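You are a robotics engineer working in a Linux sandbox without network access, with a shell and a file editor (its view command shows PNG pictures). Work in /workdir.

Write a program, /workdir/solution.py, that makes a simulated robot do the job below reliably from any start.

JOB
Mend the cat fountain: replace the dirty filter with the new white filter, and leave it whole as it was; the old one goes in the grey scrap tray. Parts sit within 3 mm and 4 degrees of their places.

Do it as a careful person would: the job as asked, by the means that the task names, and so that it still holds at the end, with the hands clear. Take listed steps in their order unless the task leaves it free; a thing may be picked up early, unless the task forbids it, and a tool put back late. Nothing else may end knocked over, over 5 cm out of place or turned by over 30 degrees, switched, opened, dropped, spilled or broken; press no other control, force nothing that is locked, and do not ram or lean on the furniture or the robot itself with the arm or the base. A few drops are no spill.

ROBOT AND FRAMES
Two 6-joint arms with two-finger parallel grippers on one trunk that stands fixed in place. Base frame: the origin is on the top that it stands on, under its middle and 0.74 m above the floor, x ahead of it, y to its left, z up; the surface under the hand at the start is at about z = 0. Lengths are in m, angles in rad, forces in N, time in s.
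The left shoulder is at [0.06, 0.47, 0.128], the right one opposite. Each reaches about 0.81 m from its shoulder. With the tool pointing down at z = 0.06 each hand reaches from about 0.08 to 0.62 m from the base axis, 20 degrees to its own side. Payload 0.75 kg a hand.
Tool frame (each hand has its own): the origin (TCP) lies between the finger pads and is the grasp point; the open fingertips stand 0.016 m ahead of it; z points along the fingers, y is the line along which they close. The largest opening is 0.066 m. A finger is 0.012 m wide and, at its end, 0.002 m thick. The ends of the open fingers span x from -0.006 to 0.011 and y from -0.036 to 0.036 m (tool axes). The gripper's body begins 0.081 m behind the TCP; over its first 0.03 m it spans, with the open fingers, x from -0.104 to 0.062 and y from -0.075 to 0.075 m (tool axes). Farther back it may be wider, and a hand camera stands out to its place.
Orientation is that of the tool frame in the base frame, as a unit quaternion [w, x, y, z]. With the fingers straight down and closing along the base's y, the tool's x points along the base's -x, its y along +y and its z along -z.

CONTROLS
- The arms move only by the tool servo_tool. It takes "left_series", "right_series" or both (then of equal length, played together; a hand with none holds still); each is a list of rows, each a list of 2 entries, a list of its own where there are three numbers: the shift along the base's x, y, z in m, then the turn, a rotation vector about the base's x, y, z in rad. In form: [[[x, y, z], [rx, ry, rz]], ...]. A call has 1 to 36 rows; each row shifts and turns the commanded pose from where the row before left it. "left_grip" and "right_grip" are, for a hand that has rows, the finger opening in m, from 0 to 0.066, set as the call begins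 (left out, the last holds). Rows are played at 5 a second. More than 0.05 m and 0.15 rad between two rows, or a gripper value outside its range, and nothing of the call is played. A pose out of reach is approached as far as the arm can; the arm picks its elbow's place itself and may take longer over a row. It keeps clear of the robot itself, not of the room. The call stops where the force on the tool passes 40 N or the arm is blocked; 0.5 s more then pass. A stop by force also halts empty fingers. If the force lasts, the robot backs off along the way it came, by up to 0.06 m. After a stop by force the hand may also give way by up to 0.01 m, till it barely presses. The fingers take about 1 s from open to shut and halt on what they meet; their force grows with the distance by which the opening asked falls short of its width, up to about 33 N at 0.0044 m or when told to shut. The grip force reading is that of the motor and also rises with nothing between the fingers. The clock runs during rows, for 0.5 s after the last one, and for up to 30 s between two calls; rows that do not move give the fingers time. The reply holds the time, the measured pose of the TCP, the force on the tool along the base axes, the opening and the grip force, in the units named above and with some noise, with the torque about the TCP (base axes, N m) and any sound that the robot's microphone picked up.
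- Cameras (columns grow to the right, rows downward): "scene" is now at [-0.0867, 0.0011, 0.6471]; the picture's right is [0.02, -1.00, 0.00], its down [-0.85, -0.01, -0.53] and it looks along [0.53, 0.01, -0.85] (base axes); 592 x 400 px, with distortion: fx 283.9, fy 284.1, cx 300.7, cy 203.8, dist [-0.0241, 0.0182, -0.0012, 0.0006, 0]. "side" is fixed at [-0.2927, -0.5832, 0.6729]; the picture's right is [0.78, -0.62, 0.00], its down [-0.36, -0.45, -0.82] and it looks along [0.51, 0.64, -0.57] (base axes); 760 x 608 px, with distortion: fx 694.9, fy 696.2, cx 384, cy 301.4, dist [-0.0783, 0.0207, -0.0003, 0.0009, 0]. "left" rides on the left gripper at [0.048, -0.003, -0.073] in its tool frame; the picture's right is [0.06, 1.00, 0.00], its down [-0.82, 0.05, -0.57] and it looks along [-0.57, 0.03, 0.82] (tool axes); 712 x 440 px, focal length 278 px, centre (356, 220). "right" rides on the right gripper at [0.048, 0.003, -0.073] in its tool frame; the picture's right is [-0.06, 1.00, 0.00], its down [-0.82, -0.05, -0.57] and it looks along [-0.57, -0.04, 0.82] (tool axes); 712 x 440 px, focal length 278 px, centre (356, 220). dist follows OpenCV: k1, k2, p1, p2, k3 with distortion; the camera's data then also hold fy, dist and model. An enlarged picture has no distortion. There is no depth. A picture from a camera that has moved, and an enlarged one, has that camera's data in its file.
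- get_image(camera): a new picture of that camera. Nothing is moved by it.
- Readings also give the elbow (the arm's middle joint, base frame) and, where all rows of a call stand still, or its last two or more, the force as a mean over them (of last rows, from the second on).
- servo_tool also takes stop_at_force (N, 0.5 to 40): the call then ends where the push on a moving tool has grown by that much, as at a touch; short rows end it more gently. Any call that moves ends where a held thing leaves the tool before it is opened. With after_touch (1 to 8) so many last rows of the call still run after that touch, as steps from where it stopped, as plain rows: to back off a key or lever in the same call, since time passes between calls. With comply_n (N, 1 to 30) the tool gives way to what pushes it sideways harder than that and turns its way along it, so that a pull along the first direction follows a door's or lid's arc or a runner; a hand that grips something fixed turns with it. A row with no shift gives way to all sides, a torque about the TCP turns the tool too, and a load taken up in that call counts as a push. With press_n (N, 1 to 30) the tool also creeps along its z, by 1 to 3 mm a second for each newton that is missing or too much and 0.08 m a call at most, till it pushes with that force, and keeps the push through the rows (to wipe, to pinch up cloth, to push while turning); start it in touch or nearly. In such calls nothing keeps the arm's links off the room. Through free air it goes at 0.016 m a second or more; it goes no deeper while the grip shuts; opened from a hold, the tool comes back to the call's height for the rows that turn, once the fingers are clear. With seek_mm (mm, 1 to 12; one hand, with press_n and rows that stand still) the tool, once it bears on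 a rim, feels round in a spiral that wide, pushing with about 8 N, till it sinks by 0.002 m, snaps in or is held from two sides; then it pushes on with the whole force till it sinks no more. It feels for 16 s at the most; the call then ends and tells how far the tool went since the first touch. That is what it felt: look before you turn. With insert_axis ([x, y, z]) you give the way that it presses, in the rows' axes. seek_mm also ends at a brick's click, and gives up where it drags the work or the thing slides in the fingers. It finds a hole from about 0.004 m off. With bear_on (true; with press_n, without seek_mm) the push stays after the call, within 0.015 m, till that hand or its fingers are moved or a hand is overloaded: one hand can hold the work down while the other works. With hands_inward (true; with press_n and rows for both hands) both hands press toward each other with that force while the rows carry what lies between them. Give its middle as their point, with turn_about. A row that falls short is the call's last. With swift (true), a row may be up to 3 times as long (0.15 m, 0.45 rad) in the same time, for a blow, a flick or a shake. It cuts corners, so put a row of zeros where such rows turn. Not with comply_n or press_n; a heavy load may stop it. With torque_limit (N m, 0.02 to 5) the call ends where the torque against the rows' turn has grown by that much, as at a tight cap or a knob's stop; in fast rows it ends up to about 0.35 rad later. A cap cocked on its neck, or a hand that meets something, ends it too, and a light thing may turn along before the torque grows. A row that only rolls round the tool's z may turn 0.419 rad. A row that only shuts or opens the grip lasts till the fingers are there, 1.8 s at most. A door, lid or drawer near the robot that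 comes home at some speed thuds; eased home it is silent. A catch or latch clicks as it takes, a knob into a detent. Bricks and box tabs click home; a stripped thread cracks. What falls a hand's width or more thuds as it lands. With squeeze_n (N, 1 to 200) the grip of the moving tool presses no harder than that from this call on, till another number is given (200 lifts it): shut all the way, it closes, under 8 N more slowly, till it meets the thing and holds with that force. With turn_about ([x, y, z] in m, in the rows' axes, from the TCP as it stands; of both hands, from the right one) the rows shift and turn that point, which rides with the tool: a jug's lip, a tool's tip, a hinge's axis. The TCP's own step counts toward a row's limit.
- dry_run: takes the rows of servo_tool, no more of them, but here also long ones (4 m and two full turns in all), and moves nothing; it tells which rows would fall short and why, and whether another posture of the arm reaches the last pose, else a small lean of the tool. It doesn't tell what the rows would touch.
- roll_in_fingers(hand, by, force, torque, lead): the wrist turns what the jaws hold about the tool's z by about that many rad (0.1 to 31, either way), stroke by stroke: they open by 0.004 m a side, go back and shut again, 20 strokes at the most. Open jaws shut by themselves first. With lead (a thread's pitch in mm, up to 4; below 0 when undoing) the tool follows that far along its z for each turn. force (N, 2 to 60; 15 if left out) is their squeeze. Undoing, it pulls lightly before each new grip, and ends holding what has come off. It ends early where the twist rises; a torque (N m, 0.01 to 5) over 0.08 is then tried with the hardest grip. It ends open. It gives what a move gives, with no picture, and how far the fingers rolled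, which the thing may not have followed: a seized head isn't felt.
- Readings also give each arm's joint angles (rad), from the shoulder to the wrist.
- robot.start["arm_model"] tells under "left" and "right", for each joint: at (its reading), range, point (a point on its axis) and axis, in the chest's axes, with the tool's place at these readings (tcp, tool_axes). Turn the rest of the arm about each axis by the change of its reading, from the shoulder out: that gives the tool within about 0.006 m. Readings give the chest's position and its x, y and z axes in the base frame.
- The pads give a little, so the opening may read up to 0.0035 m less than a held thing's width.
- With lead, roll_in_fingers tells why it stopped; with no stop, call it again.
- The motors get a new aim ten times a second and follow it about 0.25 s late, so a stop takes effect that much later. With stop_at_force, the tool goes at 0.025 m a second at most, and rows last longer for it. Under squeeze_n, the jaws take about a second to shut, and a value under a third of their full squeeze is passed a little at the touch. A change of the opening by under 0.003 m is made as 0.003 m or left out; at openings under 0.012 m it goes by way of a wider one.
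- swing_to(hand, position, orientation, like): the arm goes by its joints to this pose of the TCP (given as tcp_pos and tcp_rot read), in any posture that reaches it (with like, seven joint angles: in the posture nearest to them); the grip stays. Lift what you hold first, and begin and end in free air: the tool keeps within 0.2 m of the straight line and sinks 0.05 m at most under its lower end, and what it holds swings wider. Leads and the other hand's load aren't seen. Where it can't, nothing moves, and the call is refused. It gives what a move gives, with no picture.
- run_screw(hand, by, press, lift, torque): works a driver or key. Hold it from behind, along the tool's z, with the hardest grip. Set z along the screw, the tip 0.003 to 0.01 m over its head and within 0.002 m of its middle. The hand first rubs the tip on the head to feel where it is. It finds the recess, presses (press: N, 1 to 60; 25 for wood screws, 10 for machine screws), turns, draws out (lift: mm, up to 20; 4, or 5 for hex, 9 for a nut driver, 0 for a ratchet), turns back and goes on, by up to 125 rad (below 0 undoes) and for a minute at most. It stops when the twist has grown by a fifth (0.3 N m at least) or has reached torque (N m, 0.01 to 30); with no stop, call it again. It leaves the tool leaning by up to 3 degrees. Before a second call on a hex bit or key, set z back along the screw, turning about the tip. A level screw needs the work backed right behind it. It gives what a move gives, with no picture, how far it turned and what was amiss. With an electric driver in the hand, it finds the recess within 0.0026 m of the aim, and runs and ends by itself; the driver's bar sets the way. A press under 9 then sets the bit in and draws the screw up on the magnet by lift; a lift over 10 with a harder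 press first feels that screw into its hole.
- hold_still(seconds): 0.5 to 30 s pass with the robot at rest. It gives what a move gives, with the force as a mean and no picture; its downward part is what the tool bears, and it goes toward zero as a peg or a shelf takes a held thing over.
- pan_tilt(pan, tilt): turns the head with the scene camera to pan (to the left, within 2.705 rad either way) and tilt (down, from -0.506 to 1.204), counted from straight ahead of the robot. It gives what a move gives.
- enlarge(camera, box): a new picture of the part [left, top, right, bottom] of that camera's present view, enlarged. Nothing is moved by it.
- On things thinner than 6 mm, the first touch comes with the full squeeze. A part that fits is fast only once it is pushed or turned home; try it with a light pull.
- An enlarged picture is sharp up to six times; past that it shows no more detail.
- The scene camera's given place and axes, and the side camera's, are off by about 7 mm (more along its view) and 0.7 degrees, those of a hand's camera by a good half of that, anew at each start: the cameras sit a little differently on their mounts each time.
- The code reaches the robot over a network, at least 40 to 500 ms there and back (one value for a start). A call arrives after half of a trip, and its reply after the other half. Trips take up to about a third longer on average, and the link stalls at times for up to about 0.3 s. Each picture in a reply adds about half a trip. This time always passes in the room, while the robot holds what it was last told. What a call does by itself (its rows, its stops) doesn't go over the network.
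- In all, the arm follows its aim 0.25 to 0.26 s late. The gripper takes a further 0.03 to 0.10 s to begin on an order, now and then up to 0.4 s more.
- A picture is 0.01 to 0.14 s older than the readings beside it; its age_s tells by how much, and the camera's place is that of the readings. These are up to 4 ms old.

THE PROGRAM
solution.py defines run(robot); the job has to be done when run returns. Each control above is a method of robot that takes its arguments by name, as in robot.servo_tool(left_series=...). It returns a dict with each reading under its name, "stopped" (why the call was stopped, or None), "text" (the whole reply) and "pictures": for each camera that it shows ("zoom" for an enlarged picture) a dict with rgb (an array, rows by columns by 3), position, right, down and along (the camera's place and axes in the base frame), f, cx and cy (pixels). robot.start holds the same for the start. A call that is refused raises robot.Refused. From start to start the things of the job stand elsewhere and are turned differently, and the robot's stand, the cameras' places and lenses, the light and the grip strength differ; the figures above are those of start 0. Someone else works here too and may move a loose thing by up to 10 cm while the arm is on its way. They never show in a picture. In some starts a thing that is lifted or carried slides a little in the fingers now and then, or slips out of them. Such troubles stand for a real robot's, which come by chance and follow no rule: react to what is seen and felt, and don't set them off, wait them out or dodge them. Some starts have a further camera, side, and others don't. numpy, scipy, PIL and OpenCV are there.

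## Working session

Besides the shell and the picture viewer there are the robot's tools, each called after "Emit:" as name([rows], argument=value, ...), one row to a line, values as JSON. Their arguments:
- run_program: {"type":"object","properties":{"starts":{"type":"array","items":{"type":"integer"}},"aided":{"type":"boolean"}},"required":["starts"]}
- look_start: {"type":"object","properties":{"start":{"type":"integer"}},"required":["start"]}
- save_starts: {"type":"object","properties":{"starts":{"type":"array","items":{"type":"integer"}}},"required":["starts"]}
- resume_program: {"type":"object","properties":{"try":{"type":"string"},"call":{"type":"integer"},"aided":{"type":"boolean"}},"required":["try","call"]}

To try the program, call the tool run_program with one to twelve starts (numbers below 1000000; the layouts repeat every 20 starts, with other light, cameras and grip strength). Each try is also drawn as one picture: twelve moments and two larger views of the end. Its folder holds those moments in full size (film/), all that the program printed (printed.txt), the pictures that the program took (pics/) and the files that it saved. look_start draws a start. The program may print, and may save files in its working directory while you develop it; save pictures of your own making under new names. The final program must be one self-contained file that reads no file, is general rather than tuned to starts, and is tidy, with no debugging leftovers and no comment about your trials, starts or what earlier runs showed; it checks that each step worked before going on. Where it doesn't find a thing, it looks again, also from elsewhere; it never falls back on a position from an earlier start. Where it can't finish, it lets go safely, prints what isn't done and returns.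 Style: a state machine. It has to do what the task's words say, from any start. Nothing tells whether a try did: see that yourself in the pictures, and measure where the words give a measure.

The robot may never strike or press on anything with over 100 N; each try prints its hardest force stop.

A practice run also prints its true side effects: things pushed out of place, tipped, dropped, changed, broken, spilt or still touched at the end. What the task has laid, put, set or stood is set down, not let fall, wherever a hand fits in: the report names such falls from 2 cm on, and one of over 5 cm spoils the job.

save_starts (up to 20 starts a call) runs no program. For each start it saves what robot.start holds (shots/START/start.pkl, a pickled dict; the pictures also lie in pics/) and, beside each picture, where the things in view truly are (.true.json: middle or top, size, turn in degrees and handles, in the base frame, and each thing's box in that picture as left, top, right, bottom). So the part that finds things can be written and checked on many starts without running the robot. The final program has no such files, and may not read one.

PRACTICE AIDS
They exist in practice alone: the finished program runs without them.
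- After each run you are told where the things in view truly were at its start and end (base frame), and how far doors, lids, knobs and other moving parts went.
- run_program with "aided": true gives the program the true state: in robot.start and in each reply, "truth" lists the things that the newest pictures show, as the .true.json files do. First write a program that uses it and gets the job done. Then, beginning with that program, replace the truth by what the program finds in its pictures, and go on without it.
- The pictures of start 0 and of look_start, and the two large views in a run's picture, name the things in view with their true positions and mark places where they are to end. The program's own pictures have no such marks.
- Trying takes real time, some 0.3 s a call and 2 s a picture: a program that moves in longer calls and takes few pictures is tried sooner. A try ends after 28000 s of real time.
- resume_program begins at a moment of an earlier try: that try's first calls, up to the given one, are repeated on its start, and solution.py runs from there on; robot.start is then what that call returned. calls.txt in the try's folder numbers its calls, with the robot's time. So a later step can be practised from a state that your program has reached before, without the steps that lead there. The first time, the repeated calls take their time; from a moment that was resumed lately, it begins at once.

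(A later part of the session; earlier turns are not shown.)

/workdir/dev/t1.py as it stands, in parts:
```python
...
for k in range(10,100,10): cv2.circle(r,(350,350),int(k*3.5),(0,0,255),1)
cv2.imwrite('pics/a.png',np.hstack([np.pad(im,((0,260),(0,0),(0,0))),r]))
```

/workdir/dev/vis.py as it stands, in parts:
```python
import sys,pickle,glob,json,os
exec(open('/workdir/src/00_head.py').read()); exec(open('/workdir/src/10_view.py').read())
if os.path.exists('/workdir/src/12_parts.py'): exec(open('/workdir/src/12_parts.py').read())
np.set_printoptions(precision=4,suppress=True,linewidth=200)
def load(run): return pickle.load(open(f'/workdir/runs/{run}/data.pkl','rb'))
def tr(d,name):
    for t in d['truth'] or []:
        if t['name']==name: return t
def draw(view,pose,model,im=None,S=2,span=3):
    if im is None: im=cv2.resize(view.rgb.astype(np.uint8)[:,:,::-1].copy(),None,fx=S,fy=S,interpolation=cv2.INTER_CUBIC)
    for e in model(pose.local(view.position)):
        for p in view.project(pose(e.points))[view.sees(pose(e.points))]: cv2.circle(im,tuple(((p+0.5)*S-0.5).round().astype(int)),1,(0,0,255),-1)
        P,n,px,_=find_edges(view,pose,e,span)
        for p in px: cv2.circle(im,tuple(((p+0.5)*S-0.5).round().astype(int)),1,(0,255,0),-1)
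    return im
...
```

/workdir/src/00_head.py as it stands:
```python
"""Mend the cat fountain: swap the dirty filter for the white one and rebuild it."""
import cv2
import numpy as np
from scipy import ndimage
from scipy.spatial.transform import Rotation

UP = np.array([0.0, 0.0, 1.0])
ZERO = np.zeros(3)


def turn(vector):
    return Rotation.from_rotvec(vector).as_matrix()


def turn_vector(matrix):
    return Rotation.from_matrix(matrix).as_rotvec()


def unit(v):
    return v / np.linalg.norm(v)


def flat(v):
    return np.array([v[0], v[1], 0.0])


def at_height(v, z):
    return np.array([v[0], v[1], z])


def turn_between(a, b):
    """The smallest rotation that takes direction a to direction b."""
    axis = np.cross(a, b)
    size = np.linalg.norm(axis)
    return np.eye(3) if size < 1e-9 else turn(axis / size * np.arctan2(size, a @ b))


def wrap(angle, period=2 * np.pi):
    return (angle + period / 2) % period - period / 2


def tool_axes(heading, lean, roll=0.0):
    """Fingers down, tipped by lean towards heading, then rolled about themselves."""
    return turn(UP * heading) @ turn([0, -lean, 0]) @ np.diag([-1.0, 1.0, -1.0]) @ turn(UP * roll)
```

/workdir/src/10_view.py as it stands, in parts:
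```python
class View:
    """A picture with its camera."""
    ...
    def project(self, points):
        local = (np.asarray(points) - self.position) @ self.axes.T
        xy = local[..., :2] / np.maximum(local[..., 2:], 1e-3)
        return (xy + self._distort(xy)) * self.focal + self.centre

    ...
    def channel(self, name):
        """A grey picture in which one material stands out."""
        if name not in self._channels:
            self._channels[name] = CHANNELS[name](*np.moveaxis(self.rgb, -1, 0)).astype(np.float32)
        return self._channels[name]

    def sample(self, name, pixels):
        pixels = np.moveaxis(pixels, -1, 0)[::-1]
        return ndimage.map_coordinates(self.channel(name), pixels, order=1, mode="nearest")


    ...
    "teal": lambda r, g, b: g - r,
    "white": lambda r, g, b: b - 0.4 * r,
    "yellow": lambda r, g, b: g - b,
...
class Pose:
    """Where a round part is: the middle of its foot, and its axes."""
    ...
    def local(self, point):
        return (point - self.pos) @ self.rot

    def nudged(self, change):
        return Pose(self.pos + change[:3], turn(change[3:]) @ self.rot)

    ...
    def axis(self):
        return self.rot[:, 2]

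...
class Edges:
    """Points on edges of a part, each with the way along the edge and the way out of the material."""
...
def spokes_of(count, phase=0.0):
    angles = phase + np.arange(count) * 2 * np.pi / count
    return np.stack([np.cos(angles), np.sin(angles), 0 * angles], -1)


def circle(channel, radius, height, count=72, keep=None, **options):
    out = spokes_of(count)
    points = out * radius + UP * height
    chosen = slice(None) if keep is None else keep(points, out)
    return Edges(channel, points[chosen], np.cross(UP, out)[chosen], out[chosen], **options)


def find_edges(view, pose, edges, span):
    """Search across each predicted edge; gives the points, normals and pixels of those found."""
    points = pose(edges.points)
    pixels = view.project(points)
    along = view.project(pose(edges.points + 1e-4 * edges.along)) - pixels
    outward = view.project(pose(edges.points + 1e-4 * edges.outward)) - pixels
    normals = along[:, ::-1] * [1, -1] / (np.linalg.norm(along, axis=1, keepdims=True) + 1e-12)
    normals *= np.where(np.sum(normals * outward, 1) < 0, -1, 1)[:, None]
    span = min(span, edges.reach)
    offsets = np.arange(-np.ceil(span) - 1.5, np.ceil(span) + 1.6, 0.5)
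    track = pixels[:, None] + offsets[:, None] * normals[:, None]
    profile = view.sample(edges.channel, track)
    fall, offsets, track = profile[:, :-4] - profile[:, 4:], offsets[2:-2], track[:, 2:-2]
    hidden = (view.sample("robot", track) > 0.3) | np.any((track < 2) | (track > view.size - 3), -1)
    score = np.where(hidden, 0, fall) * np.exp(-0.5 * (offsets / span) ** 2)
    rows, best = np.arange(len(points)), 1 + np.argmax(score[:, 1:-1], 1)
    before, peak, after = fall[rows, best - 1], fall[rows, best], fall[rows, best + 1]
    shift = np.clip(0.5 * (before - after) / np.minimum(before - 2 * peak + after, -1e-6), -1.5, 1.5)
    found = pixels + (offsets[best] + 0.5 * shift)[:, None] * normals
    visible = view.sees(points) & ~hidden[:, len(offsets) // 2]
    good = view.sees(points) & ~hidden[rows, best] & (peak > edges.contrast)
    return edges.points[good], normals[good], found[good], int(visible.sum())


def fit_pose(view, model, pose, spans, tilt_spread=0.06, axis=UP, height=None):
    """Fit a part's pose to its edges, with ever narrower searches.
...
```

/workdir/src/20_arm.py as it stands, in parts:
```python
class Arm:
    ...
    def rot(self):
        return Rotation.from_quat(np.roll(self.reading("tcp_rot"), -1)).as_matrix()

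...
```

```bash
cd /workdir; cat > dev/sheet.py <<'EOF'
import sys,pickle,cv2,numpy as np
run=sys.argv[1]; D=pickle.load(open(f'runs/{run}/data.pkl','rb'))
if len(sys.argv)==2:
    print(' '.join(f"{i}:{d['tag']}/{d['cam']}" for i,d in enumerate(D))); sys.exit()
cols=int(sys.argv[2]); W=int(sys.argv[3]); ims=[]
for i in map(int,sys.argv[4:]):
    im=D[i]['pic']['rgb'][:,:,::-1]; im=cv2.resize(im,(W,int(im.shape[0]*W/im.shape[1])),interpolation=cv2.INTER_AREA)
    cv2.putText(im,f"{i} {D[i]['tag']}",(5,18),0,0.55,(0,0,255),2); ims.append(im)
rows=[]
for i in range(0,len(ims),cols):
    g=ims[i:i+cols]; H=max(x.shape[0] for x in g)
    g=[np.pad(x,((0,H-x.shape[0]),(0,0),(0,0))) for x in g]
    while len(g)<cols: g.append(np.zeros_like(g[0]))
    rows.append(np.hstack(g))
cv2.imwrite('pics/a.png',np.vstack(rows))
EOF
python3 dev/sheet.py 012_start6
```

```text
0:whole/scene 1:whole/side 2:daisy/scene 3:daisy/side 4:white/scene 5:white/side 6:tray/scene 7:daisy_look/left 8:daisy_hover/left 9:daisy_hoverz_full/left 10:daisy_hoverz/left 11:daisy_grip/left 12:holder_look/right 13:holder_hover/right 14:daisy_off/left 15:daisy_off/scene 16:daisy_off/side 17:daisy_off/right 18:daisy_held/left 19:daisy_table/left 20:nodaisy/scene 21:nodaisy/side 22:dish_look/left 23:dish_hover/left 24:dish_hoverz_full/left 25:dish_hoverz/left 26:dish_grip/left 27:dish_above/scene 28:dish_above/side 29:dish_held/left 30:dish_table/left 31:dirty/scene 32:dirty/side 33:all/scene 34:dirty_look/left 35:dirty_hover/left 36:dirty_hoverz_full/left 37:dirty_hoverz/left 38:dirty_grip/left 39:dirty_above/scene 40:dirty_above/side 41:dirty_held/left 42:dirty_table/left 43:empty_look/left 44:empty_hover/left 45:empty/scene 46:empty/side 47:stem/scene 48:stem/side 49:all/scene
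```

```bash
cd /workdir; python3 dev/sheet.py 012_start6 4 470 7 8 11 14 13 17 15 19 22 23 26 27 34 35 38 39 41 43 44 45 42 47 49 30
```

```text
(no output)
```

View /workdir/pics/a.png

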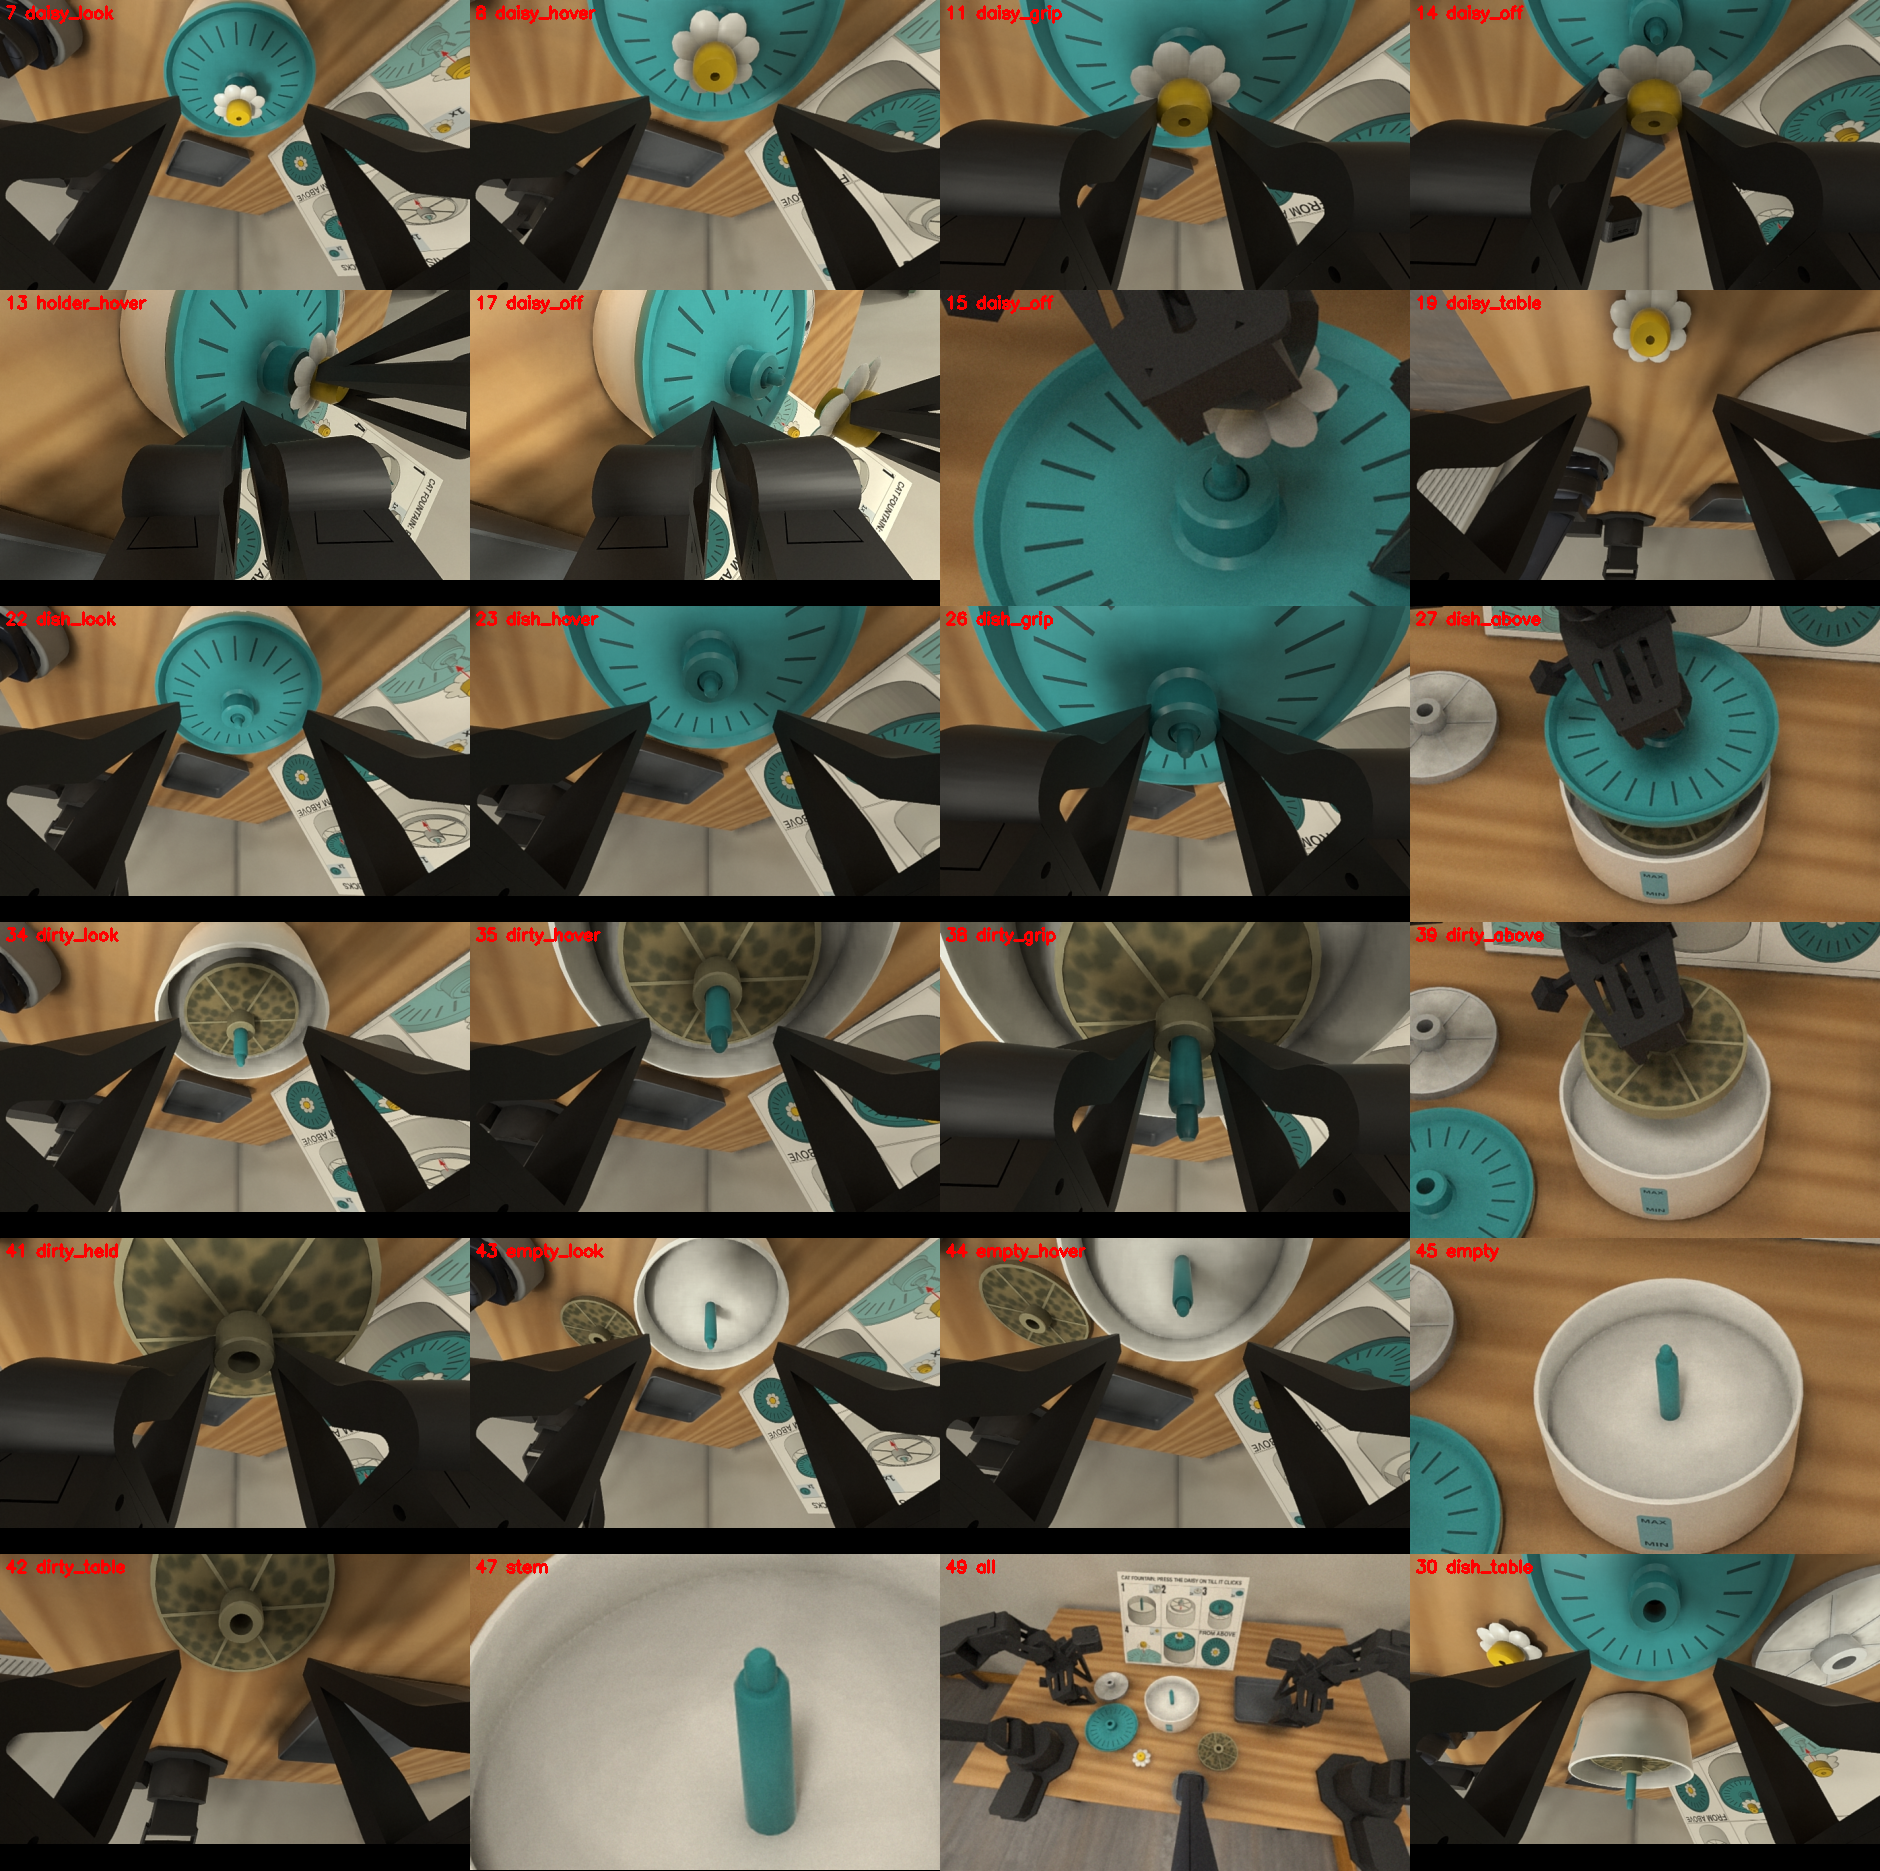

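```bash
cd /workdir; python3 - <<'EOF'
s=open('src/10_view.py').read()
s=s.replace('''    profile = view.sample(edges.channel, track)
    fall, offsets, track = profile[:, :-4] - profile[:, 4:], offsets[2:-2], track[:, 2:-2]
''','''    profiles = np.array([view.sample(name, track) for name in edges.channel.split()])
    fall, offsets, track = (profiles[..., :-4] - profiles[..., 4:]).max(0), offsets[2:-2], track[:, 2:-2]
''')
s=s.replace('''"white": lambda r, g, b: b - 0.4 * r,''','''"white": lambda r, g, b: np.minimum(r, b),''')
i=s.index('def circle('); j=s.index('def find_edges')
s=s[:i]+'''def circle(channel, radius, height, count, inward=False, **options):
    out = spokes_of(count)
    return Edges(channel, out * radius + UP * height, np.cross(UP, out), -out if inward else out, **options)


def disc_outline(channel, radius, bottom, top, eye, count, **options):
    """A disc's outline: the top edge where the wall faces away from the eye, else the bottom edge."""
    edges = circle(channel, radius, top, count, **options)
    edges.points[edges.outward @ eye > radius, 2] = bottom
    return edges


def cylinder_sides(channel, radius, bottom, top, eye, count, **options):
    away = np.hypot(eye[0], eye[1])
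    spread = np.arccos(min(radius / away, 1.0))
    angles = np.repeat(np.arctan2(eye[1], eye[0]) + np.array([-spread, spread]), count)
    out = np.stack([np.cos(angles), np.sin(angles), 0 * angles], -1)
    heights = np.tile(np.linspace(bottom, top, count), 2)[:, None]
    return Edges(channel, out * radius + UP * heights, np.tile(UP, (2 * count, 1)), out, **options)


def radial_bars(channel, count, radii, half_width, height, **options):
    """Both sides of thin bars that run out from the middle."""
    out = np.repeat(spokes_of(count), 2 * len(radii), 0)
    side = np.cross(UP, out) * np.tile([1, -1], count * len(radii))[:, None]
    middle = out * np.tile(np.repeat(radii, 2), count)[:, None] + UP * height
    return Edges(channel, middle + side * half_width, out, side, **options)


'''+s[j:]
open('src/10_view.py','w').write(s)
EOF
cat > dev/models.py <<'EOF'
DIM=dict(d_top=0.012,d_skirt=0.003,d_floor=0.005,d_r0=0.050,d_r1=0.070,d_w=0.0009,d_hole=0.0075,
 t_top=0.084,t_in=0.082,t_stem=0.0062,t_tip=0.004,
 f_top=0.012,f_hole=0.0075,f_hub=0.015,f_w=0.001,
 y_knob=0.0135,y_hole=0.002,y_z=0.006,y_a=0.010,y_b=0.0075,y_r=0.018,y_cap=0.011,y_top=0.028)
def m_dish(eye,D=DIM,hole=False):
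    e=[disc_outline('teal',0.086,D['d_skirt'],D['d_top'],eye,96,contrast=12),
       radial_bars('dark',24,[0.054,0.060,0.066],D['d_w'],D['d_floor'],reach=4),
       circle('dark',D['d_r0'],D['d_floor'],24,inward=True,reach=4),circle('dark',D['d_r1'],D['d_floor'],24,reach=4)]
    if hole: e.append(circle('dark',D['d_hole'],0.034,24,reach=5))
    return e
def m_tank(eye,D=DIM):
    return [circle('white',0.085,D['t_top'],96,contrast=6),circle('light',D['t_in'],D['t_top'],96,inward=True,contrast=6,reach=4),
            cylinder_sides('teal',D['t_stem'],0.092,0.110,eye,10,contrast=15)]
def m_filter(eye,D=DIM,ch='white',hole=True):
    e=[disc_outline(ch,0.062,0,D['f_top'],eye,96,contrast=6),radial_bars('light',6,np.linspace(0.03,0.055,5),D['f_w'],D['f_top'],reach=3,contrast=4)]
    if hole: e.append(circle('dark',D['f_hole'],0.031,32,reach=8))
    return e
def m_daisy(eye,D=DIM):
    out=np.repeat(spokes_of(8),7,0); side=np.cross(UP,out); a=np.tile(np.radians(np.linspace(-66,66,7)),8)[:,None]
    P=out*(D['y_r']+D['y_a']*np.cos(a))+side*D['y_b']*np.sin(a)+UP*D['y_z']
    N=out*np.cos(a)/0.01+side*np.sin(a)/0.0075; N/=np.linalg.norm(N,axis=1)[:,None]
    return [Edges('white',P,np.cross(UP,N),N,contrast=10),cylinder_sides('yellow',D['y_knob'],0.012,0.021,eye,6,contrast=15),
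            circle('dark',D['y_hole'],D['y_top'],12,reach=5), circle('yellow',D['y_cap'],D['y_top'],24,contrast=30,reach=3)]
EOF
cat > dev/t2.py <<'EOF'
exec(open('dev/vis.py').read()); exec(open('dev/models.py').read())
from scipy.optimize import least_squares
D=load('012_start6')
def init(d,name):
    t=tr(d,name); return Pose([*t['centre'][:2],t['centre'][2]-{'teal dish':0.017,'fountain tank':0.064,'daisy spout':0.014}.get(name,0.0155)],turn(UP*np.radians(t['yaw'])))
def coarse(v,model,p,R=0.03,period=None):
    best=None
    E=model(p.local(v.position))[0]
    g=np.arange(-R,R+1e-6,0.002); off=np.stack(np.meshgrid(g,g,[0]),-1).reshape(-1,1,3)
    a=v.project(p(E.points-0.002*E.outward)+off); b=v.project(p(E.points+0.002*E.outward)+off)
    s=np.clip(np.max([v.sample(c,a)-v.sample(c,b) for c in E.channel.split()],0),-40,40)*(v.sample('robot',b)<0.5)
    return Pose(p.pos+off[np.argmax(s.sum(1)),0],p.rot)
def yawfit(v,model,p,period,k):
    E=model(p.local(v.position))[k]; A=np.linspace(-period/2,period/2,31); sc=[]
    for a in A:
        q=Pose(p.pos,p.rot@turn(UP*a)); sc.append(np.clip(v.sample(E.channel,v.project(q(E.points-0.001*E.outward)))-v.sample(E.channel,v.project(q(E.points+0.0015*E.outward))),-30,30).sum())
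    return Pose(p.pos,p.rot@turn(UP*A[np.argmax(sc)]))
from functools import partial as P_
jobs=[('teal dish',P_(m_dish),i,15,1) for i in (0,1,7,8,12,13,17,22,23,26,27,28,21)]+[('teal dish',P_(m_dish,hole=True),i,15,1) for i in (29,30)]
jobs+=[('fountain tank',m_tank,i,0,0) for i in (31,32,34,35,43,44,45,46)]
jobs+=[('white filter',m_filter,i,60,1) for i in (4,5)]+[('dirty filter',P_(m_filter,ch='yellow teal'),i,60,1) for i in (41,42,39,40)]+[('dirty filter',P_(m_filter,ch='yellow',hole=False),i,60,1) for i in (34,35,31)]
jobs+=[('daisy spout',m_daisy,i,45,0) for i in (2,3,7,8,10,11,19)]
fits=[]
for name,model,i,per,k in jobs:
    v=View(D[i]['pic']); p=coarse(v,model,init(D[i],name))
    if name=='daisy spout': p=yawfit(v,model,p,np.radians(per),k); p=coarse(v,model,p,0.01)
    else: p=fit_pose(v,lambda e:model(e)[:1],p,[12,6,3])
    if per: p=yawfit(v,model,p,np.radians(per),k)
    p=fit_pose(v,model,p,[8,5,4,3,2]); fits.append([v,model,p,name,i])
for it in range(3):
  for pre,nm in (('d_',('teal dish',)),('t_',('fountain tank',)),('f_',('white filter','dirty filter')),('y_',('daisy spout',))):
    keys=[k for k in DIM if k.startswith(pre)]; F=[f for f in fits if f[3] in nm]; obs=[]
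    for v,model,p,_,_ in F:
        eye=p.local(v.position); o=[]
        for E in model(eye):
            pts,n,px,_=find_edges(v,p,E,3); idx=[np.argmin(np.linalg.norm(E.points-x,axis=1)) for x in pts]; o.append((np.array(idx,int),n,px))
        obs.append((eye,o))
    x0=np.array([DIM[k] for k in keys])
    def res(x):
        Dd=dict(DIM); Dd.update(zip(keys,x0+x[:len(keys)]*1e-3)); r=[x[:len(keys)]*0.3]
        for j,((v,model,p,_,_),(eye,o)) in enumerate(zip(F,obs)):
            dx=x[len(keys)+6*j:][:6]; q=p.nudged(dx*[1e-3,1e-3,1e-3,.01,.01,.01]); r.append(dx*0.05); r.append(np.cross(UP,q.axis)/(0.06 if v.focal[0]<300 else 0.01))
            for E,(idx,n,px) in zip(model(eye,D=Dd),o): r.append(np.sum((v.project(q(E.points[idx]))-px)*n,1))
        return np.concatenate(r)
    s=least_squares(res,np.zeros(len(keys)+6*len(F)),loss='cauchy',f_scale=0.7,max_nfev=8)
    DIM.update(zip(keys,x0+s.x[:len(keys)]*1e-3))
    for j,f in enumerate(F): f[2]=fit_pose(f[0],f[1],f[2].nudged(s.x[len(keys)+6*j:][:6]*[1e-3,1e-3,1e-3,.01,.01,.01]),[3,2])
print({k:round(float(v)*1e3,2) for k,v in DIM.items()})
ims=[]
for v,model,p,name,i in fits:
    t=init(D[i],name); print(name[:6],i,D[i]['cam'],((p.pos-t.pos)*1e3).round(1),np.degrees(p.axis[:2]).round(1),'yaw',round(np.degrees(p.yaw),1),tr(D[i],name)['yaw'],p.support,round(p.share,2))
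    if i in (7,8,19,34,42,44,4,27,39,11,45): ims.append(cv2.resize(draw(v,p,model,S=1),(600,400)))
while len(ims)%3: ims.append(ims[0]*0)
cv2.imwrite('pics/a.png',np.vstack([np.hstack(ims[i:i+3]) for i in range(0,len(ims),3)]))
EOF
time python3 dev/t2.py
```

```text
{'d_top': 12.36, 'd_skirt': 3.01, 'd_floor': 5.4, 'd_r0': 50.04, 'd_r1': 70.27, 'd_w': 1.1, 'd_hole': 7.57, 't_top': 84.27, 't_in': 81.65, 't_stem': 6.84, 't_tip': 4.0, 'f_top': 11.99, 'f_hole': 7.71, 'f_hub': 15.0, 'f_w': 1.23, 'y_knob': 13.22, 'y_hole': 2.86, 'y_z': 7.17, 'y_a': 9.61, 'y_b': 8.89, 'y_r': 18.63, 'y_cap': 10.94, 'y_top': 25.52}
teal d 0 scene [  8.5 -11.2  -4.5] [0.3 0.6] yaw -88.8 -89.0 274 0.95
teal d 1 side [0.5 0.8 6.4] [ 0.  -0.2] yaw -88.6 -89.0 240 0.83
teal d 7 left [0.9 6.7 2.5] [ 0.6 -0. ] yaw -86.8 -89.0 243 0.88
teal d 8 left [-0.7  5.9  3.5] [ 0.6 -0.1] yaw -86.7 -89.0 170 0.98
teal d 12 right [13.5 25.4  4.8] [-1.6 -0.8] yaw -83.5 -89.0 81 0.33
teal d 13 right [ 0.1 25.   2.3] [-0.5  0.1] yaw -89.9 -89.0 19 0.15
teal d 17 right [ 2.4 18.8  8.3] [-1.7  2.6] yaw -87.5 -89.0 38 0.26
teal d 22 left [1.9 6.7 2.8] [0.6 0. ] yaw -86.7 -89.0 257 0.95
teal d 23 left [0.3 5.8 3.1] [ 0.6 -0. ] yaw -86.7 -89.0 172 1.0
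teal d 26 left [0.9 6.  3.3] [ 0.5 -0.1] yaw -86.6 -89.0 126 1.0
teal d 27 scene [10.1 -9.3 -2. ] [ 3.  -0.3] yaw -90.8 -88.0 116 0.52
teal d 28 side [ 9.1 10.9  0.4] [1.7 1.1] yaw -83.2 -88.0 69 0.3
teal d 21 side [1.3 1.3 6.1] [ 0.  -0.2] yaw -88.6 -89.0 166 1.0
teal d 29 left [0.3 5.9 4.6] [ 0.6 -0.8] yaw -86.5 -88.0 125 0.86
teal d 30 left [-0.5  6.   3.7] [ 0.5 -0.2] yaw -84.1 -86.0 175 0.94
founta 31 scene [  6.8 -12.4  -5.7] [0.4 0.6] yaw -89.0 -89.0 194 0.92
founta 32 side [0.4 1.2 3.5] [ 0.  -0.3] yaw -89.1 -89.0 117 0.65
founta 34 left [0.2 7.2 0.7] [ 0.6 -0.2] yaw -89.2 -89.0 169 0.99
founta 35 left [-1.4  5.7  0.9] [0.7 0.2] yaw -88.9 -89.0 88 0.79
founta 43 left [-0.7  7.   0.2] [ 0.9 -0.3] yaw -89.5 -89.0 168 0.89
founta 44 left [-1.7  5.9  0.8] [ 1.1 -0.7] yaw -87.3 -89.0 112 0.86
founta 45 scene [  6.9 -12.1  -5.9] [0.4 0.5] yaw -89.2 -89.0 191 0.9
founta 46 side [0.3 1.  3.7] [ 0.  -0.3] yaw -89.1 -89.0 107 0.59
white  4 scene [  9.5 -12.1 -12.8] [0.2 0.7] yaw -82.3 -82.0 181 0.96
white  5 side [0.9 1.  1.9] [ 0.1 -0.2] yaw -82.0 -82.0 167 0.89
dirty  41 left [ 0.2  5.5 -2.1] [ 0.7 -0.4] yaw -85.5 -87.0 67 0.91
dirty  42 left [ 2.5  5.  -1.9] [ 0.4 -0.4] yaw -104.9 -107.0 97 0.92
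dirty  39 scene [  8.6 -10.5  -8.9] [0.3 0.2] yaw -87.7 -88.0 116 1.01
dirty  40 side [0.3 0.4 1.2] [ 0.3 -0.6] yaw -87.5 -88.0 121 0.98
dirty  34 left [ 1.1  6.4 -2.3] [0.5 0. ] yaw -86.7 -89.0 118 0.83
dirty  35 left [-0.4  5.5 -2.1] [ 0.6 -0.1] yaw -86.7 -89.0 86 0.95
dirty  31 scene [ 15.9 -10.5 -17.4] [4.  1.3] yaw -84.6 -89.0 102 0.65
daisy  2 scene [  2.8 -12.    0.8] [0.4 0.8] yaw -88.8 -89.0 84 0.81
daisy  3 side [-7.1 -8.2 13.1] [0. 0.] yaw -88.8 -89.0 56 0.57
daisy  7 left [-0.   8.8  2.2] [-0.3  0.6] yaw -86.4 -89.0 84 0.81
daisy  8 left [-1.   6.7  2.3] [ 0.5 -0.1] yaw -86.7 -89.0 88 0.85
daisy  10 left [-1.   6.7  2. ] [ 0.6 -0.2] yaw -86.7 -89.0 75 0.76
daisy  11 left [-0.5  6.4  1.3] [0.3 0.2] yaw -86.6 -89.0 53 0.6
daisy  19 left [1.4 6.3 2.2] [ 0.5 -0.5] yaw -106.5 -109.0 75 0.82
real	0m40.932s
user	0m40.646s
sys	0m0.833s
```

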